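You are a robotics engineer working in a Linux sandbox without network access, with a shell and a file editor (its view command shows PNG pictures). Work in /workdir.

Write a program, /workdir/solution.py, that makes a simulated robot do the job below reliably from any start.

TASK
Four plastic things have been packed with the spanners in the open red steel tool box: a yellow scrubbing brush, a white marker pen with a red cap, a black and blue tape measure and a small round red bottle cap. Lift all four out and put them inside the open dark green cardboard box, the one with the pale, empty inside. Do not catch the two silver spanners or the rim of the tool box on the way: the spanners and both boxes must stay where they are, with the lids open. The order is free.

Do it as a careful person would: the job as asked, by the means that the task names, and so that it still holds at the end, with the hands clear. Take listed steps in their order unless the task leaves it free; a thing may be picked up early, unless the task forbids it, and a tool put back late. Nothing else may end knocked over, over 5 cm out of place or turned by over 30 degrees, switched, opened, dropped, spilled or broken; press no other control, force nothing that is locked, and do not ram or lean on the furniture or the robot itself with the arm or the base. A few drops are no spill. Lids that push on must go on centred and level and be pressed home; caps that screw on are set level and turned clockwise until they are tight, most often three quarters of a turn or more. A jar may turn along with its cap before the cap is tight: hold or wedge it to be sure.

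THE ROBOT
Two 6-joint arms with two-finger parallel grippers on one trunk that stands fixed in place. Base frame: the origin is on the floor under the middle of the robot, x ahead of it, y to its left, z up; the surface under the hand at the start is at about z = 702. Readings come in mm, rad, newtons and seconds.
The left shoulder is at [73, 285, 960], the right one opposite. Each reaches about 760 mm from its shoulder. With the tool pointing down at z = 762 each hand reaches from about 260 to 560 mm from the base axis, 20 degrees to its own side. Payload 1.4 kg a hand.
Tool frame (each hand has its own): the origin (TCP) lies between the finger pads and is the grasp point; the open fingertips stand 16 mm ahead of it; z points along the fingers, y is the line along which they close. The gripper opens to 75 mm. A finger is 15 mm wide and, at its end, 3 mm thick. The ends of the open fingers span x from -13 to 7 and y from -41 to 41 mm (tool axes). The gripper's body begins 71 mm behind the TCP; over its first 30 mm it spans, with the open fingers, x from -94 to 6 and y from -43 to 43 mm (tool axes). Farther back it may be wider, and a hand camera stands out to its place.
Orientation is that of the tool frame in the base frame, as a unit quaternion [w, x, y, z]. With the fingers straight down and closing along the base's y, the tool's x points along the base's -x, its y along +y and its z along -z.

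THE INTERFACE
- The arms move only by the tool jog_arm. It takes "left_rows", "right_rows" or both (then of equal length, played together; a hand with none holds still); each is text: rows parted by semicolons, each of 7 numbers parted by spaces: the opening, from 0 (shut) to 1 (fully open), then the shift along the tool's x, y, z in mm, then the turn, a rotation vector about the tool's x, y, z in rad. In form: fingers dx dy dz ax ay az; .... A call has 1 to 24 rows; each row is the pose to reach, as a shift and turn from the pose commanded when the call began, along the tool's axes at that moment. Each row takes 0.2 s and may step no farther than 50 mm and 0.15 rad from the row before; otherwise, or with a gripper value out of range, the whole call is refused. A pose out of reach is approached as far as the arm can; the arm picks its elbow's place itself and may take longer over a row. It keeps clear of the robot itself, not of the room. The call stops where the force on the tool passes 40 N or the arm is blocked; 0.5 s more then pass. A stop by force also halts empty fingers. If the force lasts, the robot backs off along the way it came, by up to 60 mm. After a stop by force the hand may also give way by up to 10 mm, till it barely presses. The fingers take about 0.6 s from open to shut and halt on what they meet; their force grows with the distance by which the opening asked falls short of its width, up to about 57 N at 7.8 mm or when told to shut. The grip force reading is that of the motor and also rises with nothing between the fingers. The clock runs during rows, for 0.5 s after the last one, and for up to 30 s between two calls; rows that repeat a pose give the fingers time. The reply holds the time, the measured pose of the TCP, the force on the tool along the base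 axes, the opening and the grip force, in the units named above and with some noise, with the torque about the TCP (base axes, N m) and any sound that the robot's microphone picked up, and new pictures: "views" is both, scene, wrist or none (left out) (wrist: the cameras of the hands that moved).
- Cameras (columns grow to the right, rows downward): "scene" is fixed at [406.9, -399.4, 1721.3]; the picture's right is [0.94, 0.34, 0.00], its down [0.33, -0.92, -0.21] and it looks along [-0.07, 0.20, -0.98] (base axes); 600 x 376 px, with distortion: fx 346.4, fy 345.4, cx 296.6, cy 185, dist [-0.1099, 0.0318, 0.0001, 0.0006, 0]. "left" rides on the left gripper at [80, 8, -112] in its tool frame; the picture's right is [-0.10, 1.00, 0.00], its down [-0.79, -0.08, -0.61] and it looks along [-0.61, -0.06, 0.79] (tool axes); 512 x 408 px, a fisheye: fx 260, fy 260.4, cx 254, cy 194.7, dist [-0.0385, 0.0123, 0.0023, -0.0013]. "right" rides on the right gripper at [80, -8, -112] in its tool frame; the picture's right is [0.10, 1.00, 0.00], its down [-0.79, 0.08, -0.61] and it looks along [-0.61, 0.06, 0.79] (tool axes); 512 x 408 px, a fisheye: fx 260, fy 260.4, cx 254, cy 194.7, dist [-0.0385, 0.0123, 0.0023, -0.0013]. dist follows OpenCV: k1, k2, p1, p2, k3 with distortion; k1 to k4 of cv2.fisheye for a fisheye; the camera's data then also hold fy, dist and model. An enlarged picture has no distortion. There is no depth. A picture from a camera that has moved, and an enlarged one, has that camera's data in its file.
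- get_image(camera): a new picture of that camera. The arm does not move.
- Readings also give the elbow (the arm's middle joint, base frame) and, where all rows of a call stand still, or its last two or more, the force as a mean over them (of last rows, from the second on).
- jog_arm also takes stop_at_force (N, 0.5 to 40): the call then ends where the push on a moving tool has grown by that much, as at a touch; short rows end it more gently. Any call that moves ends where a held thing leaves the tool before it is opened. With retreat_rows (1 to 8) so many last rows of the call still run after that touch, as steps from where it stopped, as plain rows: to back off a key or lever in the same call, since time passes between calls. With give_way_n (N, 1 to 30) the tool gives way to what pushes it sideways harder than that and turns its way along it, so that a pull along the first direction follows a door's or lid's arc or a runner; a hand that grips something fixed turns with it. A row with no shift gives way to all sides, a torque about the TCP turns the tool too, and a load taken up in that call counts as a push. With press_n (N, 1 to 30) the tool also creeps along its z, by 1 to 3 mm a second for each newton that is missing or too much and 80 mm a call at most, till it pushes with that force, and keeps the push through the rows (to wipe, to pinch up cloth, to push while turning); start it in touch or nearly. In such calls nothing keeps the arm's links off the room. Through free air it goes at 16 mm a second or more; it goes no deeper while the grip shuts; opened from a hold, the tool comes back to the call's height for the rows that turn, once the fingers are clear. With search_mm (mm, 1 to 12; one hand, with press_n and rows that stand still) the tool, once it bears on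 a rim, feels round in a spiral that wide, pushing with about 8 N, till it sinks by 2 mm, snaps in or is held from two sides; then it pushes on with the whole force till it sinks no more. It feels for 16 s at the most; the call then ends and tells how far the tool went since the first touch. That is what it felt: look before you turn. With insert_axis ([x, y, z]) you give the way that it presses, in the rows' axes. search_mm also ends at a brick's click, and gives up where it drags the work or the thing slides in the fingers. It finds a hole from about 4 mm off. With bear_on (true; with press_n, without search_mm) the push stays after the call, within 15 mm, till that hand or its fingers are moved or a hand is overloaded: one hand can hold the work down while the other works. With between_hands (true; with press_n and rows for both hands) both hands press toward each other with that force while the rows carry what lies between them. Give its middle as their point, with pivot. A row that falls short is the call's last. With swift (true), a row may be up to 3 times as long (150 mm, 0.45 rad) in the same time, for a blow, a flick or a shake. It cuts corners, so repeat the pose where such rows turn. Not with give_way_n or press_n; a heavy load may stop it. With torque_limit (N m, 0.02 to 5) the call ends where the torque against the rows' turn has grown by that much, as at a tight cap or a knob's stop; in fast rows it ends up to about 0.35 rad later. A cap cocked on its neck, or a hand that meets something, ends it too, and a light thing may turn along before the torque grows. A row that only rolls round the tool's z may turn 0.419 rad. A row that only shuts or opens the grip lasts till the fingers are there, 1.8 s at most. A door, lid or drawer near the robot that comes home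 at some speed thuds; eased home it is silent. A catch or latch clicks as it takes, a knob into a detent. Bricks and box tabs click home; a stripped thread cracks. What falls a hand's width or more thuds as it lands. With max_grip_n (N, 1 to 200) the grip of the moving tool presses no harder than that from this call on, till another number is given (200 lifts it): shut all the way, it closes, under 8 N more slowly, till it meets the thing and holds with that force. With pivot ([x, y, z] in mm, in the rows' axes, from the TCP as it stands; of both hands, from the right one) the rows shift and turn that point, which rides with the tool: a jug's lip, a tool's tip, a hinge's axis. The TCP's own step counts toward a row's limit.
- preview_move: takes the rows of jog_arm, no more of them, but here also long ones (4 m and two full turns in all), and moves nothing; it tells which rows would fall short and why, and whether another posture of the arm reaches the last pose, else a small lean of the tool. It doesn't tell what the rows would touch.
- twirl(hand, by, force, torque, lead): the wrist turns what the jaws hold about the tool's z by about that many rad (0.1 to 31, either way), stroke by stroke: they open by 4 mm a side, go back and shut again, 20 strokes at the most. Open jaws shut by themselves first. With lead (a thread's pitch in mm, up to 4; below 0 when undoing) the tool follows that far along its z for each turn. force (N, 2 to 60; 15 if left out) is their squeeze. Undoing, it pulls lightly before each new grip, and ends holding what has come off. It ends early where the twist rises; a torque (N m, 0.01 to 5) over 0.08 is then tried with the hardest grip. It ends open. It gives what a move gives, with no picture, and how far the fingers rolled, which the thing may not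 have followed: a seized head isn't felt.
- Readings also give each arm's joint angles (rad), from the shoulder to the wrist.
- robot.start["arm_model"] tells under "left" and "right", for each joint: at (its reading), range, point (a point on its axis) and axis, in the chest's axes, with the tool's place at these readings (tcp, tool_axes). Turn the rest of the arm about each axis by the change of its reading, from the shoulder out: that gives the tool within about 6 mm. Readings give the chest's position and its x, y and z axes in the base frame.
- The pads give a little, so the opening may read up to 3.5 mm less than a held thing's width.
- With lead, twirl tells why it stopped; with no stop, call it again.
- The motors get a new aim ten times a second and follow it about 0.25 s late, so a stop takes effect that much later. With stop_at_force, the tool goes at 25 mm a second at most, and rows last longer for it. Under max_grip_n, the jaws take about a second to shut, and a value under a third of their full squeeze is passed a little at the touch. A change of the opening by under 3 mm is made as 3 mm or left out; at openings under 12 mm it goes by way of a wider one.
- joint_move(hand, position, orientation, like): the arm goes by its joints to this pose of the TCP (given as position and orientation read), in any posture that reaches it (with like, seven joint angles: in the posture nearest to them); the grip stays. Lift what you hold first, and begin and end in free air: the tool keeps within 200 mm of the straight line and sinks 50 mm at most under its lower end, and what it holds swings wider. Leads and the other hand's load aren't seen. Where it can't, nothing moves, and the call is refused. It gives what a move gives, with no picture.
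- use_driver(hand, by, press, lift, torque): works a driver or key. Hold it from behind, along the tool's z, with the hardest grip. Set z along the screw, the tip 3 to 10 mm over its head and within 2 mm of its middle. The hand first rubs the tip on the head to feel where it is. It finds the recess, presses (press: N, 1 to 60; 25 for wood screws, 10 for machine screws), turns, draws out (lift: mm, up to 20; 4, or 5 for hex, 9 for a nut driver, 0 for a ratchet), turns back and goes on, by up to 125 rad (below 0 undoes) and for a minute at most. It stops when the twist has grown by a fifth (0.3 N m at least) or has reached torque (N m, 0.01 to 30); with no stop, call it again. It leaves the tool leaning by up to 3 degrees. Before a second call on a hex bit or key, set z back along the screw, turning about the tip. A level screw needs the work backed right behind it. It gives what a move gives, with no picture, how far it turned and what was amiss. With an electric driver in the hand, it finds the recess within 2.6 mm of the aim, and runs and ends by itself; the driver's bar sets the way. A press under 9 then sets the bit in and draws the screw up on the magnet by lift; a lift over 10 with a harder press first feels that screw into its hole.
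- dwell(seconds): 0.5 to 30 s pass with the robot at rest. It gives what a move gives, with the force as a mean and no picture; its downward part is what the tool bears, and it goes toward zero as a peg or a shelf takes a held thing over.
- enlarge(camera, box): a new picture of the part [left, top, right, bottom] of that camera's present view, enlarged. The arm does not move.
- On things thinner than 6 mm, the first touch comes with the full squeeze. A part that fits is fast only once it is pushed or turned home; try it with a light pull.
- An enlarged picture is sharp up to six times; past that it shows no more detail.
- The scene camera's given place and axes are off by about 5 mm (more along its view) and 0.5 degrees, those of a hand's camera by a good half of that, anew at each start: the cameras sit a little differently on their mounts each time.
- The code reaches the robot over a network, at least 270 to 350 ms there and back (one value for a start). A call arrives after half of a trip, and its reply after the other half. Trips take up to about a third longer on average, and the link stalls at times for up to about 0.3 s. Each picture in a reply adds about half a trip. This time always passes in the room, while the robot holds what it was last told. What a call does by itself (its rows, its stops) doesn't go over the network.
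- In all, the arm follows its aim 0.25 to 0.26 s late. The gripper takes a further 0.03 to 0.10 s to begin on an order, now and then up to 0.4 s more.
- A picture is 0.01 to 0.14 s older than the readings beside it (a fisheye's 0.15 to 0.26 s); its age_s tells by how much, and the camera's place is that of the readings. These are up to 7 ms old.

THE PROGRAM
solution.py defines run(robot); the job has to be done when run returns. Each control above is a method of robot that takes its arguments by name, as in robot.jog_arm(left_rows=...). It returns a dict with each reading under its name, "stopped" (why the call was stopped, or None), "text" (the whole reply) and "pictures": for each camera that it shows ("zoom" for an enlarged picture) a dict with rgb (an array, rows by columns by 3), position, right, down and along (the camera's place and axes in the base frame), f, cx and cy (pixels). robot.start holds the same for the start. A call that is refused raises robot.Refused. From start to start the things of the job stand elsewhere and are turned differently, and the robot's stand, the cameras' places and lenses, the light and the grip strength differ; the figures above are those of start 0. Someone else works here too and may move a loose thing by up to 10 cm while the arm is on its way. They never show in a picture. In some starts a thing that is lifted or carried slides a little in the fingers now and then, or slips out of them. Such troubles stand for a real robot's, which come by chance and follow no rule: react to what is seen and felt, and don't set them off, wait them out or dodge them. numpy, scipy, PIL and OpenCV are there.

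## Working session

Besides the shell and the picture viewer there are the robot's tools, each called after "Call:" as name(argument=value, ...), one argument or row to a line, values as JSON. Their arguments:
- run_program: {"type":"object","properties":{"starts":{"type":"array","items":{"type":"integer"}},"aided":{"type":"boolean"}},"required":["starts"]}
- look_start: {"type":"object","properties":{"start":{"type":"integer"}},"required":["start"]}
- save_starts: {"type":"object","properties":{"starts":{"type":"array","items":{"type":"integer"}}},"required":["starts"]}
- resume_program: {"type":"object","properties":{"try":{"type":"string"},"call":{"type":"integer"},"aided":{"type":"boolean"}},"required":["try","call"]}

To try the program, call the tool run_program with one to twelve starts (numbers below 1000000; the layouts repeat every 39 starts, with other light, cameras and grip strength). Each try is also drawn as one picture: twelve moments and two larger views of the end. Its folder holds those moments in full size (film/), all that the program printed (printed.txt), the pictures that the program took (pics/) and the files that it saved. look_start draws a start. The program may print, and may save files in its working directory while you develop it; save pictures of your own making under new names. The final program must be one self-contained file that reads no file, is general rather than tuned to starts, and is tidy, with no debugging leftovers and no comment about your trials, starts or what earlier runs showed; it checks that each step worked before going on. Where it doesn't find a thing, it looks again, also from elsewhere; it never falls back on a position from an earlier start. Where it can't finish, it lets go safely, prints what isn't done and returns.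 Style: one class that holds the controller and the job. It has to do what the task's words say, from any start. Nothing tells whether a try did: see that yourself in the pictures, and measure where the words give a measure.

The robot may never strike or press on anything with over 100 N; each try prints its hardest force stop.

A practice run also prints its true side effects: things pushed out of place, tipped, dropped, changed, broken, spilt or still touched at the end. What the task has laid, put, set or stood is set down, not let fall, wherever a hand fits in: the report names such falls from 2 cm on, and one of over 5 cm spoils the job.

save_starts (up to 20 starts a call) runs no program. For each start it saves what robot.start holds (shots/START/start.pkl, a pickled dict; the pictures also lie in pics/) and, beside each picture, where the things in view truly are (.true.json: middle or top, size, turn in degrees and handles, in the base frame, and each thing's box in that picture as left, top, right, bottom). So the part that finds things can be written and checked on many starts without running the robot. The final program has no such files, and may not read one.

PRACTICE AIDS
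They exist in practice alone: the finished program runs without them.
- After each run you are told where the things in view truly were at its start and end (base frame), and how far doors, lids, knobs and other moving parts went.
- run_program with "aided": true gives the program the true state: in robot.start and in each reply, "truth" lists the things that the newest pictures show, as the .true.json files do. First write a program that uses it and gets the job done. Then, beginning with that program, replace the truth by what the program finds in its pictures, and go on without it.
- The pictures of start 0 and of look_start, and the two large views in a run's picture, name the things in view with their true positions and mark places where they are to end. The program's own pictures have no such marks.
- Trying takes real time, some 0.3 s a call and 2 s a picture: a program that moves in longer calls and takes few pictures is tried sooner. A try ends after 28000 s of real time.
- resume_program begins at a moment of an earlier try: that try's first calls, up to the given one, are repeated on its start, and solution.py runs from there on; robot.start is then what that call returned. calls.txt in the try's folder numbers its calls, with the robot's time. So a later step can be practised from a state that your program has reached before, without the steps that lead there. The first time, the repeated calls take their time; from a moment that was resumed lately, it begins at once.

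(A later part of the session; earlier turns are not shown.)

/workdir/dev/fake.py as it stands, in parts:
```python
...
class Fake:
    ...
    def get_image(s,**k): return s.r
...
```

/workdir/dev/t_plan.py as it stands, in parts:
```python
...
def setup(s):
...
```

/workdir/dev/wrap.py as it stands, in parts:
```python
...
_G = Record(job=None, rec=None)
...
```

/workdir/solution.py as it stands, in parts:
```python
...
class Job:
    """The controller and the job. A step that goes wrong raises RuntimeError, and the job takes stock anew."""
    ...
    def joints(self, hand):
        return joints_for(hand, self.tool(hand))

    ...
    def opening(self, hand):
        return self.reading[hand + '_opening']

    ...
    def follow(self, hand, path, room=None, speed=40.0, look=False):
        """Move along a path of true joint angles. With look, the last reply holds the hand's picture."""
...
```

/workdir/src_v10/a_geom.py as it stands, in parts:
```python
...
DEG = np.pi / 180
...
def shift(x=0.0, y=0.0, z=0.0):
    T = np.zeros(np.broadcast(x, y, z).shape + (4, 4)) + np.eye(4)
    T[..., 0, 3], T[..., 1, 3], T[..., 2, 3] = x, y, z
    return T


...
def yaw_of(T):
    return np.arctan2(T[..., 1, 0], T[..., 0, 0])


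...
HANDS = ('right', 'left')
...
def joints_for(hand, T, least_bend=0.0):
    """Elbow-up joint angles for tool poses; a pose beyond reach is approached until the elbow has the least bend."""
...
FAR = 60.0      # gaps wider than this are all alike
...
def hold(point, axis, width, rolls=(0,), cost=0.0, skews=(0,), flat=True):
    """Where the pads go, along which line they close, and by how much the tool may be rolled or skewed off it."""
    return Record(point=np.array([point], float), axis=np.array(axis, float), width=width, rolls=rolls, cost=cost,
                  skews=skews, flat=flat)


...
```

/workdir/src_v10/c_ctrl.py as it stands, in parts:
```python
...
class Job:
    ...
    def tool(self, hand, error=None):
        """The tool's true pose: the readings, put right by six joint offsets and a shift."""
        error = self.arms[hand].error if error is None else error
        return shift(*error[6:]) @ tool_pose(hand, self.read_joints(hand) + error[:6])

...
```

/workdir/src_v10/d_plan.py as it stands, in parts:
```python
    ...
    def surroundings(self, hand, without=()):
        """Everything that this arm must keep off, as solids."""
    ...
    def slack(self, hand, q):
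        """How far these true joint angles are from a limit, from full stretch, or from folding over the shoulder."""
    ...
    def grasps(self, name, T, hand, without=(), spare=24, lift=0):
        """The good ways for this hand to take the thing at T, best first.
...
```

```bash
cd /workdir && for r in 031 032 033 034; do echo == $r; cat runs/${r}_start730581/printed.txt | cut -c1-220 | head -30; done; sed -n 36,48p runs/030_start730581/calls.txt | cut -c1-300; cat dev/t_plan.py
```

```text
== 031
start [423.8, 175.0, 747.8] [0.256, 0.046, 0.963, 0.07] 74.9 0.0 [-6.9, -10.2, 1.4] None [(None, None), (None, None), (None, None)]
open [423.9, 175.1, 747.9] [0.256, 0.047, 0.963, 0.069] 74.9 0.0 [-6.8, -7.6, 2.3] None [(None, None), (None, None), (None, None)]
6 [425.2, 176.2, 745.0] [0.26, 0.048, 0.962, 0.074] 71.1 10.4 [-3.0, -4.4, 0.8] None [(None, None), (None, None), (None, None)]
12 [425.2, 176.2, 745.0] [0.26, 0.048, 0.962, 0.074] 71.1 10.4 [-3.6, -4.1, 0.8] None [(None, None), (None, None), (None, None)]
25 [425.9, 180.4, 744.0] [0.26, 0.05, 0.961, 0.084] 34.6 0.4 [6.6, 11.0, -2.6] stopped in row 1 (right hand): the held thing left the tool; the commanded pose is now the measured one [(None, None), (None, None), (None, N
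45 [423.7, 181.4, 744.4] [0.26, 0.049, 0.961, 0.084] 0.0 0.0 [3.8, 6.4, -1.4] None [(None, None), (None, None), (None, None)]
== 032
deeper [424.2, 174.7, 741.2] 74.9 0.1 [-4.5, -4.3, 1.0] None
shut [425.2, 177.8, 739.9] 0.0 27.3 [-0.4, 1.5, 0.6] None
dwell [425.3, 177.5, 739.6] 0.0 27.2 [-0.2, 1.2, 0.2] None
lift [420.1, 169.3, 741.9] 0.0 26.6 [-0.6, 0.0, -3.8] None
dwell [420.3, 169.4, 742.4] 0.0 27.1 [-0.5, 0.5, -2.4] None
== 033
deeper [433.3, 175.7, 748.5] 74.9 0.1 [-8.8, -9.9, 2.5] None
shut [433.7, 176.5, 749.3] 71.4 39.9 [3.3, 6.8, 1.3] None
dwell [433.9, 176.5, 749.2] 71.4 40.4 [3.7, 6.1, 2.4] None
lift [424.1, 162.3, 756.7] 71.4 39.9 [-1.9, -1.9, -5.7] None
dwell [426.4, 165.2, 766.1] 71.4 39.9 [2.2, 4.4, -3.8] None
== 034
[{'name': 'tape measure', 'centre': [441.0, 172.0, 738.0], 'size': [72.0, 32.0, 67.0], 'yaw': -72.0, 'tilt': 0, 'foot_top_z': [705.0, 772.0]}]
[{'name': 'tape measure', 'centre': [441.0, 172.0, 738.0], 'size': [72.0, 32.0, 67.0], 'yaw': -72.0, 'tilt': 0, 'foot_top_z': [705.0, 772.0]}]
36 247.6 s get_image
37 253.8 s jog_arm
38 257.3 s jog_arm
39 259.3 s jog_arm
40 273.6 s jog_arm
41 277.5 s jog_arm
42 283.5 s jog_arm
43 285.1 s jog_arm
44 294.1 s jog_arm
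45 299.2 s jog_arm
46 299.7 s get_image
47 300.4 s enlarge
48 301.5 s enlarge
from lib import *
import lib; lib.job(); from lib import *
from fake import Fake
def setup(s):
    F=Fake(s);J=Job(F);T=truth(s)
    J.boxes={'steel':P(T['red tool box']),'card':P(T['green brake pad box'])}
    rel={'bottle cap':(-120,-70),'tape measure':(-121,20),'short spanner':(-60,-10),'marker pen':(-10,-20),'long spanner':(55,17),'brush':(110,-17)}
    J.things={k:set_down(k,J.boxes['steel']@planar(*v,-np.pi/2),FLOOR) for k,v in rel.items()}
    J.bottles=[set_down('bottle',P(T['fuel bottle cap']),BENCH)] if 'fuel bottle cap' in T else []
    for h in HANDS:
        Tl=tool_pose(h,PARKED);F.r[h+'_position']=list(Tl[:3,3]);F.r[h+'_orientation']=list(np.roll(Rotation.from_matrix(Tl[:3,:3]).as_quat(),1));F.cmd[h]=Tl;J.arms[h].aim=PARKED.copy()
    J.reading=F.r
    return J
if __name__=='__main__':
  for s in list(map(int,sys.argv[1:])) or starts:
    if s==9: continue
    J=setup(s);t=time.time();r='';todo=list(TO_MOVE)
    for name in TO_MOVE:
        todo.remove(name);o=J.options(name,J.things[name],'card')
        if not o: r+=f' | {name[:4]} none'; del J.things[name]; continue
        w=J.leave_room(o,todo)[0];g=w.grasp;J.arms[g.hand].seen_at=g.q;rel=inverse(J.boxes['card'])@w.thing
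        r+=f' | {name[:4]} {g.hand[0]} {g.cost:.0f}+{w.cost-g.cost:.0f} ({rel[0,3]:.0f},{rel[1,3]:.0f})';J.things[name]=w.thing
    print(s,r,f'{time.time()-t:.0f}s',flush=True)
```

```bash
cd /workdir && cat > dev/t_long.py <<'EOF'
"""offline: the tape's best grasps by hold and roll"""
from t_plan import *
for s in [int(a) for a in sys.argv[1:]]:
    J=setup(s);T=J.things['tape measure'];del J.things['marker pen']
    out=[]
    for hand in HANDS:
        gs=J.grasps('tape measure',T,hand)
        best={}
        for g in gs:
            roll=round(np.arcsin(g.tool[2,1])/DEG);lean=round(np.arccos(-g.tool[2,2])/DEG)
            key=(g.hold.width,abs(roll)>3) if g.hold.width==68 else (g.hold.width,)
            if key not in best:
                room=J.room(hand,g.opening,J.surroundings(None),target='tape measure',floor=FAR)
                up=joints_for(hand,shift(z=np.linspace(0,36,5))@g.tool)
                best[key]=f'{hand[0]}{g.hold.width} c{g.cost:.1f} r{roll} l{lean} up{room(up).min(1).round()} sl{J.slack(hand,up).min():.2f}'
        out+=best.values()
    print(s,T[:2,3].round(),round(yaw_of(T)/DEG));[print('    ',o) for o in out]
EOF
./py dev/t_long.py 16 55 18 26 28 32 33 36 2>&1 | tail -60; cat dev/build.py; cat dev/wrap.py
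```

```text
Traceback (most recent call last):
  File "/workdir/dev/t_long.py", line 4, in <module>
    J=setup(s);T=J.things['tape measure'];del J.things['marker pen']
  File "/workdir/dev/t_plan.py", line 5, in setup
    F=Fake(s);J=Job(F);T=truth(s)
  File "/workdir/dev/fake.py", line 7, in __init__
    s.start=start(n); s.start['truth']=[dict(t,name=t['name']) for t in truth(n).values()]; s.r=dict(s.start); s.cmd={}; s.calls=0; s.rows=0; s.trace=[]
            ~~~~~^^^
  File "/workdir/dev/lib.py", line 9, in start
    def start(s): return pickle.load(open(f'shots/{s}/start.pkl','rb'))
                                     ~~~~^^^^^^^^^^^^^^^^^^^^^^^^^^^^^
FileNotFoundError: [Errno 2] No such file or directory: 'shots/16/start.pkl'
"""python dev/build.py dev|final"""
import sys,glob,re
src=''.join(open(f).read() for f in sorted(glob.glob('/workdir/src/*.py')))
if sys.argv[1]=='final':
    src=re.sub(r'^ *DEBUG\(.*\n','',src,flags=re.M)
else:
    src+=open('/workdir/dev/wrap.py').read()
open('/workdir/solution.py','w').write(src);compile(src,'s','exec');print(len(src.splitlines()),'lines')

import pickle, time, traceback, copy
np.set_printoptions(precision=1, suppress=True, linewidth=170)
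_G = Record(job=None, rec=None)
def DEBUG(*a):
    with open('debug.txt', 'a') as f:
        print(f'[{len(_G.rec.log) - 1} {_G.job.reading["time_s"]:.0f}s]', *[round(float(x), 2) if isinstance(x, (float, np.floating)) else x for x in a], file=f)
class Rec:
    def __init__(s, r): s.r = r; s.start = r.start; s.Refused = r.Refused; s.log = [('start', {}, r.start, None)]
    def __getattr__(s, n):
        def f(**k):
            J = _G.job
            state = copy.deepcopy({key: getattr(J, key) for key in ('boxes', 'things', 'bottles', 'arms')})
            rep = getattr(s.r, n)(**k); s.log.append((n, k, rep, state)); return rep
        return f
def run(robot):
    if set(robot.start.get('pictures') or {}) != {'scene', 'left', 'right'}:
        reps = {c: robot.get_image(camera=c) for c in ('scene', 'left', 'right')}
        st = dict(robot.dwell(seconds=0.5)); st['pictures'] = {c: r['pictures'][c] for c, r in reps.items()}
        class Resumed:
            start = st
            def __getattr__(s, n, r=robot): return getattr(r, n)
        robot = Resumed()
    R = _G.rec = Rec(robot); J = _G.job = Job(R); t0 = time.time(); c0 = time.process_time()
    def say(*a): DEBUG('PRINT', *a); __import__('builtins').print(*a)
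    globals()['print'] = lambda *a, **k: __import__('builtins').print(*a, **k) if k else say(*a)
    try:
        J.run()
    except Exception:
        say(traceback.format_exc()[-700:])
    finally:
        DEBUG('end real', round(time.time() - t0), 'cpu', round(time.process_time() - c0))
        pickle.dump(R.log, open('log.pkl', 'wb'))
```

```bash
cd /workdir && ./py dev/t_long.py 55 18 26 28 32 33 36 2>&1 | tail -60
```

```text
55 [440.  40.] -90
     r68 c13.6 r0 l10 up[8. 8. 8. 4. 2.] sl0.17
     r68 c18.4 r8 l13 up[ 6.  7.  7.  4. -4.] sl0.40
     l68 c13.1 r0 l0 up[8. 8. 8. 8. 5.] sl0.32
     l68 c18.0 r-8 l8 up[6. 6. 8. 9. 9.] sl0.50
     l32 c26.5 r0 l10 up[ 6. 10. 12. 16. 18.] sl0.46
18 [389.  40.] -90
     r68 c13.4 r0 l0 up[ 8.  8.  8.  7. -1.] sl0.23
     r68 c21.2 r8 l8 up[7. 7. 7. 0. 0.] sl0.47
     l68 c14.4 r0 l0 up[ 8.  8.  8.  7. -1.] sl0.63
     l68 c18.0 r-8 l8 up[6. 6. 8. 5. 1.] sl0.77
     l32 c35.2 r0 l10 up[ 5.  7.  9. 10. 12.] sl0.21
26 [329. -57.] -90
     r32 c11.3 r0 l10 up[ 9. 14. 18. 19. 21.] sl0.57
     r68 c13.0 r0 l10 up[8. 8. 8. 8. 8.] sl0.59
     r68 c16.8 r8 l8 up[7. 7. 7. 5. 5.] sl0.94
     l32 c12.0 r0 l0 up[ 6. -1. -4. -5. -3.] sl0.56
     l68 c13.7 r0 l10 up[ 8.  8.  7. -0. -0.] sl0.75
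     l68 c18.3 r-8 l8 up[6. 6. 8. 9. 6.] sl0.76
28 [361.  40.] -90
     r68 c13.8 r0 l10 up[8. 8. 8. 8. 1.] sl0.14
     r68 c18.3 r-8 l8 up[6. 6. 8. 5. 1.] sl0.19
     l68 c13.3 r0 l0 up[ 8.  8.  8.  7. -1.] sl0.70
     l68 c18.0 r-8 l8 up[6. 6. 8. 5. 1.] sl0.85
32 [389. 140.] -90
     r32 c13.8 r0 l30 up[11. 11.  9.  8.  6.] sl0.07
     r68 c14.1 r0 l30 up[8. 8. 6. 2. 3.] sl0.28
     r68 c17.4 r8 l21 up[7. 7. 7. 7. 3.] sl0.32
     l32 c10.1 r0 l10 up[ 9. 15. 17. 18. 19.] sl0.21
     l68 c12.6 r0 l0 up[8. 8. 8. 8. 8.] sl0.78
     l68 c16.4 r8 l13 up[7. 7. 7. 7. 7.] sl0.44
33 [429. 174.] -90
     r68 c21.3 r8 l31 up[7. 6. 3. 2. 1.] sl0.06
     r68 c23.4 r0 l50 up[7. 8. 8. 7. 5.] sl0.25
     l68 c12.6 r0 l0 up[8. 8. 8. 8. 8.] sl0.70
     l32 c16.4 r0 l10 up[ 5. 10. 14. 18. 19.] sl0.33
     l68 c16.5 r8 l8 up[7. 7. 7. 7. 7.] sl0.63
36 [379. 137.] -90
     r68 c13.5 r0 l30 up[8. 8. 8. 8. 8.] sl0.36
     r68 c17.0 r8 l21 up[7. 7. 7. 7. 7.] sl0.40
     r32 c17.5 r0 l30 up[  7.  -0.  -8. -16. -17.] sl0.62
     l32 c2.5 r0 l0 up[21. 21. 21. 21. 22.] sl0.82
     l68 c12.4 r0 l0 up[8. 8. 8. 8. 8.] sl0.80
     l68 c16.2 r8 l8 up[7. 7. 7. 7. 7.] sl0.70
```

```bash
cd /workdir && cp -r src src_v11_before && cat > dev/long.py <<'EOF'

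# experiment: only the tape; report how far the fingers moved it before they shut
TO_MOVE = ('tape measure', 'marker pen', 'bottle cap', 'brush')
class _Done(BaseException): pass
_set_grip, _take = Job.set_grip, Job.take
def _truth(J, hand):
    for cam in (hand, 'scene'):
        t = [t for t in J.robot.get_image(camera=cam).get('truth', []) if t['name'] == 'tape measure']
        if t: return np.r_[t[0]['centre'], t[0]['yaw'], t[0]['tilt']]
    return np.full(5, np.nan)
def take(self, grasp, path):
    _G.before = _truth(self, grasp.hand); _G.grasp = grasp
    try:
        _take(self, grasp, path)
    finally:
        _G.grasp = None
    hand = grasp.hand
    print('shut', self.opening(hand), _truth(self, hand) - _G.before)
    self.follow(hand, [self.joints(hand), joints_for(hand, shift(z=15) @ self.tool(hand))], speed=7)
    print('lifted', self.opening(hand), _truth(self, hand) - _G.before)
    raise _Done
def set_grip(self, hand, opening, **k):
    g = getattr(_G, 'grasp', None)
    if g and not opening:
        print('grasp', hand, g.hold.width, round(g.cost, 1), 'roll', round(np.arcsin(g.tool[2, 1]) / DEG), 'lean', round(np.arccos(-g.tool[2, 2]) / DEG))
        print('pushed', _truth(self, hand) - _G.before, 'belief off', (self.things['tape measure'] @ shift(z=33))[:3, 3] - _G.before[:3], self.reading[hand + '_wrist_force'])
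    _set_grip(self, hand, opening, **k)
Job.take, Job.set_grip = take, set_grip
_run = run
def run(robot):
    try: _run(robot)
    except _Done: pass
EOF
python dev/build.py dev && cat dev/long.py >> solution.py && python - <<'EOF'
print([39*k+l for k,l in zip(range(200,212),[16,18,28,33,33,36,16,18,28,33,32,26])])
EOF
```

```text
2012 lines
[7816, 7857, 7906, 7950, 7989, 8031, 8050, 8091, 8140, 8184, 8222, 8255]
```

Call:
run_program(
  starts=[7816,7857,7906,7950,7989,8031,8050,8091,8140,8184],
  aided=true,
)

```text
start 7816: the program ran to its end; ended at 102 s after 17 calls; force stops 0; side effects: tape measure is still touched; picture: runs/035_start7816/film.png
truly, at the start (base frame, mm): scrubbing brush middle [671.0, 3.0, 747.0], turned -90.0 degrees; green brake pad box middle [401.0, -233.0, 737.0], turned -2.0 degrees; marker pen middle [551.0, 0.0, 714.0], turned -90.0 degrees; tape measure middle [440.0, 40.0, 738.0], turned -90.0 degrees; lid middle [441.0, -50.0, 716.0], turned -90.0 degrees; spanner middle [616.0, 37.0, 709.0], turned -90.0 degrees; spanner middle [501.0, 10.0, 708.0], turned -90.0 degrees; green brake pad box lid middle [409.0, -72.0, 840.0], turned to 150.0 degrees (shut 0.0, open 150.0); tool box lid middle [561.0, 186.0, 896.0], turned to 100.0 degrees (shut 0.0, open 100.0); red tool box middle [561.0, 20.0, 740.0], turned 0.0 degrees; fuel bottle cap middle [650.0, -300.0, 886.0], turned -90.0 degrees; fuel bottle middle [650.0, -300.0, 797.0], turned -90.0 degrees; right tool box latch middle [701.0, -109.0, 764.0], turned to 0.0 degrees (shut 0.0, open 60.0)
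truly, at the end (base frame, mm): scrubbing brush middle [671.0, 3.0, 747.0], turned -90.0 degrees; green brake pad box middle [401.0, -233.0, 737.0], turned -2.0 degrees; marker pen middle [551.0, 0.0, 714.0], turned -90.0 degrees; tape measure middle [441.0, 37.0, 740.0], turned -84.0 degrees; lid middle [441.0, -50.0, 716.0], turned -90.0 degrees; spanner middle [616.0, 37.0, 709.0], turned -90.0 degrees; spanner middle [501.0, 10.0, 708.0], turned -90.0 degrees; red tool box middle [561.0, 20.0, 740.0], turned 0.0 degrees; green brake pad box lid middle [409.0, -72.0, 840.0], turned to 150.0 degrees (shut 0.0, open 150.0); left tool box latch middle [421.0, -109.0, 764.0], turned to 0.0 degrees (shut 0.0, open 60.0); tool box lid middle [561.0, 186.0, 896.0], turned to 100.0 degrees (shut 0.0, open 100.0); right tool box latch middle [701.0, -109.0, 764.0], turned to 0.0 degrees (shut 0.0, open 60.0); fuel bottle middle [650.0, -300.0, 797.0], turned -90.0 degrees; fuel bottle cap middle [650.0, -300.0, 886.0], turned -90.0 degrees; index card middle [850.0, -100.0, 703.0], turned -84.0 degrees
truly, parts that move: green brake pad box lid turns from 0 (shut) to 150 (open) degrees: 150 at the start, 150 to 150 on the way, 150 at the end; tool box lid turns from 0 (shut) to 100 (open) degrees: 100 at the start, 100 to 100 on the way, 100 at the end; right tool box latch turns from 0 (shut) to 60 (open) degrees: 0 at the start, 0 to 0 on the way, 0 at the end; left tool box latch turns from 0 (shut) to 60 (open) degrees: 0 at the start, 0 to 0 on the way, 0 at the end
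grasp right 68 14.2 roll 0 lean 10
pushed [5. 1. 0. 6. 0.] belief off [8.1 1.2 0. ] [-4.5, -4.2, 0.9]
shut 73.8 [ 5.  1.  1.  6. -1.]
lifted 73.6 [ 1. -3.  2.  6.  0.]

start 7857: the program ran to its end; ended at 125 s after 23 calls; force stops 0; side effects: tape measure is still touched; picture: runs/035_start7857/film.png
truly, at the start (base frame, mm): scrubbing brush middle [620.0, 3.0, 747.0], turned -90.0 degrees; green brake pad box middle [369.0, -225.0, 737.0], turned 1.0 degrees; marker pen middle [500.0, 0.0, 714.0], turned -90.0 degrees; tape measure middle [389.0, 40.0, 738.0], turned -90.0 degrees; lid middle [390.0, -50.0, 716.0], turned -90.0 degrees; spanner middle [565.0, 37.0, 709.0], turned -90.0 degrees; spanner middle [450.0, 10.0, 708.0], turned -90.0 degrees; green brake pad box lid middle [368.0, -64.0, 840.0], turned to 150.0 degrees (shut 0.0, open 150.0); tool box lid middle [510.0, 186.0, 896.0], turned to 100.0 degrees (shut 0.0, open 100.0); red tool box middle [510.0, 20.0, 740.0], turned 0.0 degrees; fuel bottle cap middle [650.0, -300.0, 886.0], turned -90.0 degrees; right tool box latch middle [650.0, -109.0, 764.0], turned to 0.0 degrees (shut 0.0, open 60.0); fuel bottle middle [650.0, -300.0, 797.0], turned -90.0 degrees
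truly, at the end (base frame, mm): scrubbing brush middle [620.0, 3.0, 747.0], turned -90.0 degrees; green brake pad box middle [369.0, -225.0, 737.0], turned 1.0 degrees; marker pen middle [500.0, 0.0, 714.0], turned -90.0 degrees; tape measure middle [387.0, 34.0, 743.0], turned -91.0 degrees; lid middle [390.0, -50.0, 716.0], turned -90.0 degrees; spanner middle [565.0, 37.0, 709.0], turned -90.0 degrees; spanner middle [450.0, 10.0, 708.0], turned -90.0 degrees; red tool box middle [510.0, 20.0, 740.0], turned 0.0 degrees; green brake pad box lid middle [368.0, -64.0, 840.0], turned to 150.0 degrees (shut 0.0, open 150.0); left tool box latch middle [370.0, -109.0, 764.0], turned to 0.0 degrees (shut 0.0, open 60.0); tool box lid middle [510.0, 186.0, 896.0], turned to 100.0 degrees (shut 0.0, open 100.0); right tool box latch middle [650.0, -109.0, 764.0], turned to 0.0 degrees (shut 0.0, open 60.0); spark plugs carton middle [615.0, 275.0, 729.0], turned -99.0 degrees; fuel bottle middle [650.0, -300.0, 797.0], turned -90.0 degrees; fuel bottle cap middle [650.0, -300.0, 886.0], turned -90.0 degrees
truly, parts that move: green brake pad box lid turns from 0 (shut) to 150 (open) degrees: 150 at the start, 150 to 150 on the way, 150 at the end; tool box lid turns from 0 (shut) to 100 (open) degrees: 100 at the start, 100 to 100 on the way, 100 at the end; right tool box latch turns from 0 (shut) to 60 (open) degrees: 0 at the start, 0 to 0 on the way, 0 at the end; left tool box latch turns from 0 (shut) to 60 (open) degrees: 0 at the start, 0 to 0 on the way, 0 at the end
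grasp right 68 14.7 roll 0 lean 0
pushed [ 0. -2.  0.  0.  0.] belief off [-1.2 -1.9  0. ] [-0.1, 0.3, -2.2]
shut 71.8 [ 0. -3.  1. -1.  0.]
lifted 71.8 [-2. -6.  5. -1.  0.]

start 7906: the program ran to its end; ended at 124 s after 25 calls; force stops 0; side effects: tape measure is still touched; picture: runs/035_start7906/film.png
truly, at the start (base frame, mm): scrubbing brush middle [592.0, 3.0, 747.0], turned -90.0 degrees; green brake pad box middle [294.0, -215.0, 737.0], turned -12.0 degrees; marker pen middle [472.0, 0.0, 714.0], turned -90.0 degrees; tape measure middle [361.0, 40.0, 738.0], turned -90.0 degrees; lid middle [362.0, -50.0, 716.0], turned -90.0 degrees; spanner middle [537.0, 37.0, 709.0], turned -90.0 degrees; spanner middle [422.0, 10.0, 708.0], turned -90.0 degrees; green brake pad box lid middle [330.0, -58.0, 840.0], turned to 150.0 degrees (shut 0.0, open 150.0); tool box lid middle [482.0, 186.0, 896.0], turned to 100.0 degrees (shut 0.0, open 100.0); fuel bottle cap middle [600.0, -300.0, 886.0], turned -90.0 degrees; red tool box middle [482.0, 20.0, 740.0], turned 0.0 degrees; fuel bottle middle [600.0, -300.0, 797.0], turned -90.0 degrees; right tool box latch middle [622.0, -109.0, 764.0], turned to 0.0 degrees (shut 0.0, open 60.0); spark plugs carton middle [565.0, 275.0, 729.0], turned -99.0 degrees
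truly, at the end (base frame, mm): scrubbing brush middle [592.0, 3.0, 747.0], turned -90.0 degrees; green brake pad box middle [294.0, -215.0, 737.0], turned -12.0 degrees; marker pen middle [472.0, 0.0, 714.0], turned -90.0 degrees; tape measure middle [359.0, 34.0, 745.0], turned -89.0 degrees; lid middle [362.0, -50.0, 716.0], turned -90.0 degrees; spanner middle [537.0, 37.0, 709.0], turned -90.0 degrees; spanner middle [422.0, 10.0, 708.0], turned -90.0 degrees; red tool box middle [482.0, 20.0, 740.0], turned 0.0 degrees; green brake pad box lid middle [330.0, -58.0, 840.0], turned to 150.0 degrees (shut 0.0, open 150.0); left tool box latch middle [342.0, -109.0, 764.0], turned to 0.0 degrees (shut 0.0, open 60.0); tool box lid middle [482.0, 186.0, 896.0], turned to 100.0 degrees (shut 0.0, open 100.0); right tool box latch middle [622.0, -109.0, 764.0], turned to 0.0 degrees (shut 0.0, open 60.0); spark plugs carton middle [565.0, 275.0, 729.0], turned -99.0 degrees; fuel bottle middle [600.0, -300.0, 797.0], turned -90.0 degrees; fuel bottle cap middle [600.0, -300.0, 886.0], turned -90.0 degrees
truly, parts that move: green brake pad box lid turns from 0 (shut) to 150 (open) degrees: 150 at the start, 150 to 150 on the way, 150 at the end; tool box lid turns from 0 (shut) to 100 (open) degrees: 100 at the start, 100 to 100 on the way, 100 at the end; right tool box latch turns from 0 (shut) to 60 (open) degrees: 0 at the start, 0 to 0 on the way, 0 at the end; crimper anvil slides from 0 (shut) to 11 (open) mm: -0 at the start, -0 to -0 on the way, -0 at the end; left tool box latch turns from 0 (shut) to 60 (open) degrees: 0 at the start, 0 to 0 on the way, 0 at the end
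grasp right 68 14.4 roll 0 lean 10
pushed [-1. -2.  0.  1.  0.] belief off [  0.5 -13.5   0. ] [-3.2, -3.2, 2.4]
shut 72.4 [-1. -3.  1.  0. -1.]
lifted 72.4 [-2. -6.  7.  1.  0.]

start 7950: the program ran to its end; ended at 115 s after 22 calls; force stops 0; side effects: tape measure is still touched; picture: runs/035_start7950/film.png
truly, at the start (base frame, mm): scrubbing brush middle [660.0, 137.0, 747.0], turned -90.0 degrees; green brake pad box middle [464.0, -118.0, 737.0], turned -10.0 degrees; marker pen middle [540.0, 134.0, 714.0], turned -90.0 degrees; tape measure middle [429.0, 174.0, 738.0], turned -90.0 degrees; lid middle [430.0, 84.0, 716.0], turned -90.0 degrees; spanner middle [605.0, 171.0, 709.0], turned -90.0 degrees; spanner middle [490.0, 144.0, 708.0], turned -90.0 degrees; left tool box latch middle [410.0, 25.0, 764.0], turned to 0.0 degrees (shut 0.0, open 60.0); green brake pad box lid middle [495.0, 40.0, 840.0], turned to 150.0 degrees (shut 0.0, open 150.0); tool box lid middle [550.0, 320.0, 896.0], turned to 100.0 degrees (shut 0.0, open 100.0); red tool box middle [550.0, 154.0, 740.0], turned 0.0 degrees
truly, at the end (base frame, mm): scrubbing brush middle [660.0, 137.0, 747.0], turned -90.0 degrees; green brake pad box middle [464.0, -118.0, 737.0], turned -10.0 degrees; marker pen middle [540.0, 134.0, 714.0], turned -90.0 degrees; tape measure middle [426.0, 169.0, 739.0], turned -90.0 degrees; lid middle [430.0, 84.0, 716.0], turned -90.0 degrees; spanner middle [605.0, 171.0, 709.0], turned -90.0 degrees; spanner middle [490.0, 144.0, 708.0], turned -90.0 degrees; red tool box middle [550.0, 154.0, 740.0], turned 0.0 degrees; left tool box latch middle [410.0, 25.0, 764.0], turned to 0.0 degrees (shut 0.0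, open 60.0); green brake pad box lid middle [495.0, 40.0, 840.0], turned to 150.0 degrees (shut 0.0, open 150.0); tool box lid middle [550.0, 320.0, 896.0], turned to 100.0 degrees (shut 0.0, open 100.0); right tool box latch middle [690.0, 25.0, 764.0], turned to 0.0 degrees (shut 0.0, open 60.0)
truly, parts that move: left tool box latch turns from 0 (shut) to 60 (open) degrees: 0 at the start, 0 to 0 on the way, 0 at the end; green brake pad box lid turns from 0 (shut) to 150 (open) degrees: 150 at the start, 150 to 150 on the way, 150 at the end; tool box lid turns from 0 (shut) to 100 (open) degrees: 100 at the start, 100 to 100 on the way, 100 at the end; right tool box latch turns from 0 (shut) to 60 (open) degrees: 0 at the start, 0 to 0 on the way, 0 at the end
grasp right 68 19.4 roll 0 lean 40
pushed [0. 0. 0. 0. 0.] belief off [-3.6 -3.   0. ] [-3.6, -7.2, 0.8]
shut 71.4 [ 0. -1.  1.  0. -1.]
lifted 71.4 [-3. -5.  1.  0.  0.]

start 7989: the program ran to its end; ended at 118 s after 21 calls; force stops 0; side effects: tape measure is still touched; picture: runs/035_start7989/film.png
truly, at the start (base frame, mm): scrubbing brush middle [660.0, 137.0, 747.0], turned -90.0 degrees; green brake pad box middle [464.0, -118.0, 737.0], turned -10.0 degrees; marker pen middle [540.0, 134.0, 714.0], turned -90.0 degrees; tape measure middle [430.0, 174.0, 738.0], turned -90.0 degrees; lid middle [430.0, 84.0, 716.0], turned -90.0 degrees; spanner middle [605.0, 171.0, 709.0], turned -90.0 degrees; spanner middle [490.0, 144.0, 708.0], turned -90.0 degrees; green brake pad box lid middle [495.0, 40.0, 840.0], turned to 150.0 degrees (shut 0.0, open 150.0); tool box lid middle [550.0, 320.0, 896.0], turned to 100.0 degrees (shut 0.0, open 100.0); red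 tool box middle [550.0, 154.0, 740.0], turned 0.0 degrees; right tool box latch middle [690.0, 25.0, 764.0], turned to 0.0 degrees (shut 0.0, open 60.0)
truly, at the end (base frame, mm): scrubbing brush middle [660.0, 137.0, 747.0], turned -90.0 degrees; green brake pad box middle [464.0, -118.0, 737.0], turned -10.0 degrees; marker pen middle [540.0, 134.0, 714.0], turned -90.0 degrees; tape measure middle [425.0, 167.0, 740.0], turned -90.0 degrees; lid middle [430.0, 84.0, 716.0], turned -90.0 degrees; spanner middle [605.0, 171.0, 709.0], turned -90.0 degrees; spanner middle [490.0, 144.0, 708.0], turned -90.0 degrees; red tool box middle [550.0, 154.0, 740.0], turned 0.0 degrees; left tool box latch middle [410.0, 25.0, 764.0], turned to 0.0 degrees (shut 0.0, open 60.0); green brake pad box lid middle [495.0, 40.0, 840.0], turned to 150.0 degrees (shut 0.0, open 150.0); tool box lid middle [550.0, 320.0, 896.0], turned to 100.0 degrees (shut 0.0, open 100.0); right tool box latch middle [690.0, 25.0, 764.0], turned to 0.0 degrees (shut 0.0, open 60.0)
truly, parts that move: green brake pad box lid turns from 0 (shut) to 150 (open) degrees: 150 at the start, 150 to 150 on the way, 150 at the end; tool box lid turns from 0 (shut) to 100 (open) degrees: 100 at the start, 100 to 100 on the way, 100 at the end; right tool box latch turns from 0 (shut) to 60 (open) degrees: 0 at the start, 0 to 0 on the way, 0 at the end; left tool box latch turns from 0 (shut) to 60 (open) degrees: 0 at the start, 0 to 0 on the way, 0 at the end
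grasp right 68 20.7 roll 0 lean 40
pushed [0. 0. 0. 0. 0.] belief off [ 4.1 -5.6  0. ] [-2.4, -3.6, 0.3]
shut 71.3 [0. 0. 0. 0. 0.]
lifted 71.3 [-5. -7.  2.  0.  1.]

start 8031: the program ran to its end; ended at 101 s after 19 calls; force stops 0; side effects: tape measure is still touched; picture: runs/035_start8031/film.png
truly, at the start (base frame, mm): scrubbing brush middle [610.0, 100.0, 747.0], turned -90.0 degrees; green brake pad box middle [446.0, -177.0, 737.0], turned 5.0 degrees; marker pen middle [490.0, 97.0, 714.0], turned -90.0 degrees; tape measure middle [379.0, 137.0, 738.0], turned -90.0 degrees; lid middle [380.0, 47.0, 716.0], turned -90.0 degrees; spanner middle [555.0, 134.0, 709.0], turned -90.0 degrees; spanner middle [440.0, 107.0, 708.0], turned -90.0 degrees; tool box lid middle [500.0, 283.0, 896.0], turned to 100.0 degrees (shut 0.0, open 100.0); green brake pad box lid middle [434.0, -16.0, 840.0], turned to 150.0 degrees (shut 0.0, open 150.0); left tool box latch middle [360.0, -12.0, 764.0], turned to 0.0 degrees (shut 0.0, open 60.0); red tool box middle [500.0, 117.0, 740.0], turned 0.0 degrees
truly, at the end (base frame, mm): scrubbing brush middle [610.0, 100.0, 747.0], turned -90.0 degrees; green brake pad box middle [446.0, -177.0, 737.0], turned 5.0 degrees; marker pen middle [490.0, 97.0, 714.0], turned -90.0 degrees; tape measure middle [375.0, 129.0, 741.0], turned -91.0 degrees; lid middle [380.0, 47.0, 716.0], turned -90.0 degrees; spanner middle [555.0, 134.0, 709.0], turned -90.0 degrees; spanner middle [440.0, 107.0, 708.0], turned -90.0 degrees; red tool box middle [500.0, 117.0, 740.0], turned 0.0 degrees; left tool box latch middle [360.0, -12.0, 764.0], turned to 0.0 degrees (shut 0.0, open 60.0); green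 brake pad box lid middle [434.0, -16.0, 840.0], turned to 150.0 degrees (shut 0.0, open 150.0); tool box lid middle [500.0, 283.0, 896.0], turned to 100.0 degrees (shut 0.0, open 100.0); right tool box latch middle [640.0, -12.0, 764.0], turned to 0.0 degrees (shut 0.0, open 60.0)
truly, parts that move: tool box lid turns from 0 (shut) to 100 (open) degrees: 100 at the start, 100 to 100 on the way, 100 at the end; green brake pad box lid turns from 0 (shut) to 150 (open) degrees: 150 at the start, 150 to 150 on the way, 150 at the end; left tool box latch turns from 0 (shut) to 60 (open) degrees: 0 at the start, 0 to 0 on the way, 0 at the end; right tool box latch turns from 0 (shut) to 60 (open) degrees: 0 at the start, 0 to 0 on the way, 0 at the end
grasp right 68 14.4 roll 0 lean 20
pushed [0. 0. 0. 0. 0.] belief off [ 1.1 -2.3  0. ] [0.5, 0.8, 0.8]
shut 71.4 [ 0. -1.  0. -1. -1.]
lifted 71.4 [-4. -8.  3. -1.  1.]

start 8050: the program ran to its end; ended at 119 s after 20 calls; force stops 0; side effects: tape measure is still touched; picture: runs/035_start8050/film.png
truly, at the start (base frame, mm): scrubbing brush middle [671.0, 3.0, 747.0], turned -90.0 degrees; green brake pad box middle [401.0, -233.0, 737.0], turned -2.0 degrees; marker pen middle [551.0, 0.0, 714.0], turned -90.0 degrees; tape measure middle [440.0, 40.0, 738.0], turned -90.0 degrees; lid middle [441.0, -50.0, 716.0], turned -90.0 degrees; spanner middle [616.0, 37.0, 709.0], turned -90.0 degrees; spanner middle [501.0, 10.0, 708.0], turned -90.0 degrees; green brake pad box lid middle [409.0, -72.0, 840.0], turned to 150.0 degrees (shut 0.0, open 150.0); tool box lid middle [561.0, 186.0, 896.0], turned to 100.0 degrees (shut 0.0, open 100.0); fuel bottle cap middle [650.0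, -300.0, 886.0], turned -90.0 degrees; red tool box middle [561.0, 20.0, 740.0], turned 0.0 degrees
truly, at the end (base frame, mm): scrubbing brush middle [671.0, 3.0, 747.0], turned -90.0 degrees; green brake pad box middle [401.0, -233.0, 737.0], turned -2.0 degrees; marker pen middle [551.0, 0.0, 714.0], turned -90.0 degrees; tape measure middle [435.0, 33.0, 741.0], turned -91.0 degrees; lid middle [441.0, -50.0, 716.0], turned -90.0 degrees; spanner middle [616.0, 37.0, 709.0], turned -90.0 degrees; spanner middle [501.0, 10.0, 708.0], turned -90.0 degrees; red tool box middle [561.0, 20.0, 740.0], turned 0.0 degrees; green brake pad box lid middle [409.0, -72.0, 840.0], turned to 150.0 degrees (shut 0.0, open 150.0); left tool box latch middle [421.0, -109.0, 764.0], turned to 0.0 degrees (shut 0.0, open 60.0); tool box lid middle [561.0, 186.0, 896.0], turned to 100.0 degrees (shut 0.0, open 100.0); spark plugs carton middle [615.0, 275.0, 729.0], turned -99.0 degrees; right tool box latch middle [701.0, -109.0, 764.0], turned to 0.0 degrees (shut 0.0, open 60.0); fuel bottle middle [650.0, -300.0, 797.0], turned -90.0 degrees; fuel bottle cap middle [650.0, -300.0, 886.0], turned -90.0 degrees; index card middle [850.0, -100.0, 703.0], turned -84.0 degrees
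truly, parts that move: green brake pad box lid turns from 0 (shut) to 150 (open) degrees: 150 at the start, 150 to 150 on the way, 150 at the end; tool box lid turns from 0 (shut) to 100 (open) degrees: 100 at the start, 100 to 100 on the way, 100 at the end; right tool box latch turns from 0 (shut) to 60 (open) degrees: 0 at the start, 0 to 0 on the way, 0 at the end; left tool box latch turns from 0 (shut) to 60 (open) degrees: 0 at the start, 0 to 0 on the way, 0 at the end
grasp right 68 14.6 roll 0 lean 10
pushed [1. 0. 0. 0. 0.] belief off [ 3.9 -5.4  0. ] [-0.5, 0.3, 0.6]
shut 71.5 [ 1. -1.  1. -1. -1.]
lifted 71.5 [-5. -7.  3. -1.  1.]

start 8091: the program ran to its end; ended at 124 s after 23 calls; force stops 0; side effects: tape measure is still touched; picture: runs/035_start8091/film.png
truly, at the start (base frame, mm): scrubbing brush middle [620.0, 3.0, 747.0], turned -90.0 degrees; green brake pad box middle [369.0, -225.0, 737.0], turned 1.0 degrees; marker pen middle [500.0, 0.0, 714.0], turned -90.0 degrees; tape measure middle [389.0, 40.0, 738.0], turned -90.0 degrees; lid middle [390.0, -50.0, 716.0], turned -90.0 degrees; spanner middle [565.0, 37.0, 709.0], turned -90.0 degrees; spanner middle [450.0, 10.0, 708.0], turned -90.0 degrees; green brake pad box lid middle [368.0, -64.0, 840.0], turned to 150.0 degrees (shut 0.0, open 150.0); tool box lid middle [510.0, 186.0, 896.0], turned to 100.0 degrees (shut 0.0, open 100.0); fuel bottle cap middle [650.0, -300.0, 886.0], turned -90.0 degrees; fuel bottle middle [650.0, -300.0, 797.0], turned -90.0 degrees; right tool box latch middle [650.0, -109.0, 764.0], turned to 0.0 degrees (shut 0.0, open 60.0); red tool box middle [510.0, 20.0, 740.0], turned 0.0 degrees; funnel middle [670.0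, -440.0, 752.0], turned -90.0 degrees
truly, at the end (base frame, mm): scrubbing brush middle [620.0, 3.0, 747.0], turned -90.0 degrees; green brake pad box middle [369.0, -225.0, 737.0], turned 1.0 degrees; marker pen middle [500.0, 0.0, 714.0], turned -90.0 degrees; tape measure middle [388.0, 40.0, 742.0], turned -90.0 degrees; lid middle [390.0, -50.0, 716.0], turned -90.0 degrees; spanner middle [565.0, 37.0, 709.0], turned -90.0 degrees; spanner middle [450.0, 10.0, 708.0], turned -90.0 degrees; red tool box middle [510.0, 20.0, 740.0], turned 0.0 degrees; green brake pad box lid middle [368.0, -64.0, 840.0], turned to 150.0 degrees (shut 0.0, open 150.0); left tool box latch middle [370.0, -109.0, 764.0], turned to 0.0 degrees (shut 0.0, open 60.0); tool box lid middle [510.0, 186.0, 896.0], turned to 100.0 degrees (shut 0.0, open 100.0); right tool box latch middle [650.0, -109.0, 764.0], turned to 0.0 degrees (shut 0.0, open 60.0); spark plugs carton middle [615.0, 275.0, 729.0], turned -99.0 degrees; fuel bottle middle [650.0, -300.0, 797.0], turned -90.0 degrees
truly, parts that move: green brake pad box lid turns from 0 (shut) to 150 (open) degrees: 150 at the start, 150 to 150 on the way, 150 at the end; tool box lid turns from 0 (shut) to 100 (open) degrees: 100 at the start, 100 to 100 on the way, 100 at the end; right tool box latch turns from 0 (shut) to 60 (open) degrees: 0 at the start, 0 to 0 on the way, 0 at the end; left tool box latch turns from 0 (shut) to 60 (open) degrees: 0 at the start, 0 to 0 on the way, 0 at the end
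grasp right 68 14.4 roll 0 lean 0
pushed [0. 0. 0. 0. 0.] belief off [1.3 2.2 0. ] [-4.3, -4.0, 2.0]
shut 71.6 [ 0.  0.  0.  0. -1.]
lifted 71.6 [-1.  0.  4.  0.  0.]

start 8140: the program ran to its end; ended at 101 s after 19 calls; force stops 0; side effects: tape measure is still touched; picture: runs/035_start8140/film.png
truly, at the start (base frame, mm): scrubbing brush middle [592.0, 3.0, 747.0], turned -90.0 degrees; green brake pad box middle [294.0, -215.0, 737.0], turned -12.0 degrees; marker pen middle [472.0, 0.0, 714.0], turned -90.0 degrees; tape measure middle [361.0, 40.0, 738.0], turned -90.0 degrees; lid middle [362.0, -50.0, 716.0], turned -90.0 degrees; spanner middle [537.0, 37.0, 709.0], turned -90.0 degrees; spanner middle [422.0, 10.0, 708.0], turned -90.0 degrees; green brake pad box lid middle [330.0, -58.0, 840.0], turned to 150.0 degrees (shut 0.0, open 150.0); left tool box latch middle [342.0, -109.0, 764.0], turned to 0.0 degrees (shut 0.0, open 60.0); fuel bottle cap middle [600.0, -300.0, 886.0], turned -90.0 degrees; tool box lid middle [482.0, 186.0, 896.0], turned to 100.0 degrees (shut 0.0, open 100.0); fuel bottle middle [600.0, -300.0, 797.0], turned -90.0 degrees; right tool box latch middle [622.0, -109.0, 764.0], turned to 0.0 degrees (shut 0.0, open 60.0); red tool box middle [482.0, 20.0, 740.0], turned 0.0 degrees; crimper anvil middle [519.0, 694.0, 819.0], slid to -0.0 (shut 0.0, open 11.0); rubber mallet middle [394.0, 653.0, 732.0], turned -126.0 degrees
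truly, at the end (base frame, mm): scrubbing brush middle [592.0, 3.0, 747.0], turned -90.0 degrees; green brake pad box middle [294.0, -215.0, 737.0], turned -12.0 degrees; marker pen middle [472.0, 0.0, 714.0], turned -90.0 degrees; tape measure middle [358.0, 35.0, 741.0], turned -90.0 degrees; lid middle [362.0, -50.0, 716.0], turned -90.0 degrees; spanner middle [537.0, 37.0, 709.0], turned -90.0 degrees; spanner middle [422.0, 10.0, 708.0], turned -90.0 degrees; red tool box middle [482.0, 20.0, 740.0], turned 0.0 degrees; green brake pad box lid middle [330.0, -58.0, 840.0], turned to 150.0 degrees (shut 0.0, open 150.0); left tool box latch middle [342.0, -109.0, 764.0], turned to 0.0 degrees (shut 0.0, open 60.0); tool box lid middle [482.0, 186.0, 896.0], turned to 100.0 degrees (shut 0.0, open 100.0); right tool box latch middle [622.0, -109.0, 764.0], turned to 0.0 degrees (shut 0.0, open 60.0); spark plugs carton middle [565.0, 275.0, 729.0], turned -99.0 degrees; fuel bottle middle [600.0, -300.0, 797.0], turned -90.0 degrees; fuel bottle cap middle [600.0, -300.0, 886.0], turned -90.0 degrees
truly, parts that move: green brake pad box lid turns from 0 (shut) to 150 (open) degrees: 150 at the start, 150 to 150 on the way, 150 at the end; left tool box latch turns from 0 (shut) to 60 (open) degrees: 0 at the start, 0 to 0 on the way, 0 at the end; tool box lid turns from 0 (shut) to 100 (open) degrees: 100 at the start, 100 to 100 on the way, 100 at the end; right tool box latch turns from 0 (shut) to 60 (open) degrees: 0 at the start, 0 to 0 on the way, 0 at the end; crimper anvil slides from 0 (shut) to 11 (open) mm: -0 at the start, -0 to -0 on the way, -0 at the end; crimper jaws turns from 0 (shut) to 6 (open) degrees: -0 at the start, -0 to -0 on the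 way, -0 at the end; parts scale tare button slides from 0 (shut) to 2 (open) mm: -0 at the start, -0 to -0 on the way, -0 at the end
grasp right 68 14.6 roll 0 lean 10
pushed [ 0. -1.  0.  0.  0.] belief off [-4.  -6.6  0. ] [-4.8, -3.9, 0.8]
shut 71.7 [ 0. -2.  0.  0.  0.]
lifted 71.7 [-3. -5.  3.  0.  0.]

start 8184: the program ran to its end; ended at 116 s after 21 calls; force stops 0; side effects: tape measure is still touched; picture: runs/035_start8184/film.png
truly, at the start (base frame, mm): scrubbing brush middle [660.0, 137.0, 747.0], turned -90.0 degrees; green brake pad box middle [464.0, -118.0, 737.0], turned -10.0 degrees; marker pen middle [540.0, 134.0, 714.0], turned -90.0 degrees; tape measure middle [430.0, 174.0, 738.0], turned -90.0 degrees; lid middle [430.0, 84.0, 716.0], turned -90.0 degrees; spanner middle [605.0, 171.0, 709.0], turned -90.0 degrees; spanner middle [490.0, 144.0, 708.0], turned -90.0 degrees; left tool box latch middle [410.0, 25.0, 764.0], turned to 0.0 degrees (shut 0.0, open 60.0); tool box lid middle [550.0, 320.0, 896.0], turned to 100.0 degrees (shut 0.0, open 100.0); green brake pad box lid middle [495.0, 40.0, 840.0], turned to 150.0 degrees (shut 0.0, open 150.0); red tool box middle [550.0, 154.0, 740.0], turned 0.0 degrees
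truly, at the end (base frame, mm): scrubbing brush middle [660.0, 137.0, 747.0], turned -90.0 degrees; green brake pad box middle [464.0, -118.0, 737.0], turned -10.0 degrees; marker pen middle [540.0, 134.0, 714.0], turned -90.0 degrees; tape measure middle [425.0, 169.0, 741.0], turned -90.0 degrees; lid middle [430.0, 84.0, 716.0], turned -90.0 degrees; spanner middle [605.0, 171.0, 709.0], turned -90.0 degrees; spanner middle [490.0, 144.0, 708.0], turned -90.0 degrees; red tool box middle [550.0, 154.0, 740.0], turned 0.0 degrees; left tool box latch middle [410.0, 25.0, 764.0], turned to 0.0 degrees (shut 0.0, open 60.0); green brake pad box lid middle [495.0, 40.0, 840.0], turned to 150.0 degrees (shut 0.0, open 150.0); tool box lid middle [550.0, 320.0, 896.0], turned to 100.0 degrees (shut 0.0, open 100.0); right tool box latch middle [690.0, 25.0, 764.0], turned to 0.0 degrees (shut 0.0, open 60.0)
truly, parts that move: left tool box latch turns from 0 (shut) to 60 (open) degrees: 0 at the start, 0 to 0 on the way, 0 at the end; tool box lid turns from 0 (shut) to 100 (open) degrees: 100 at the start, 100 to 100 on the way, 100 at the end; green brake pad box lid turns from 0 (shut) to 150 (open) degrees: 150 at the start, 150 to 150 on the way, 150 at the end; right tool box latch turns from 0 (shut) to 60 (open) degrees: 0 at the start, 0 to 0 on the way, 0 at the end
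grasp right 68 19.1 roll 0 lean 40
pushed [0. 0. 0. 0. 0.] belief off [-6.5 -6.   0. ] [-3.6, -7.5, 1.7]
shut 71.3 [ 0.  1.  0.  0. -1.]
lifted 71.3 [-5. -5.  3.  0.  1.]
```

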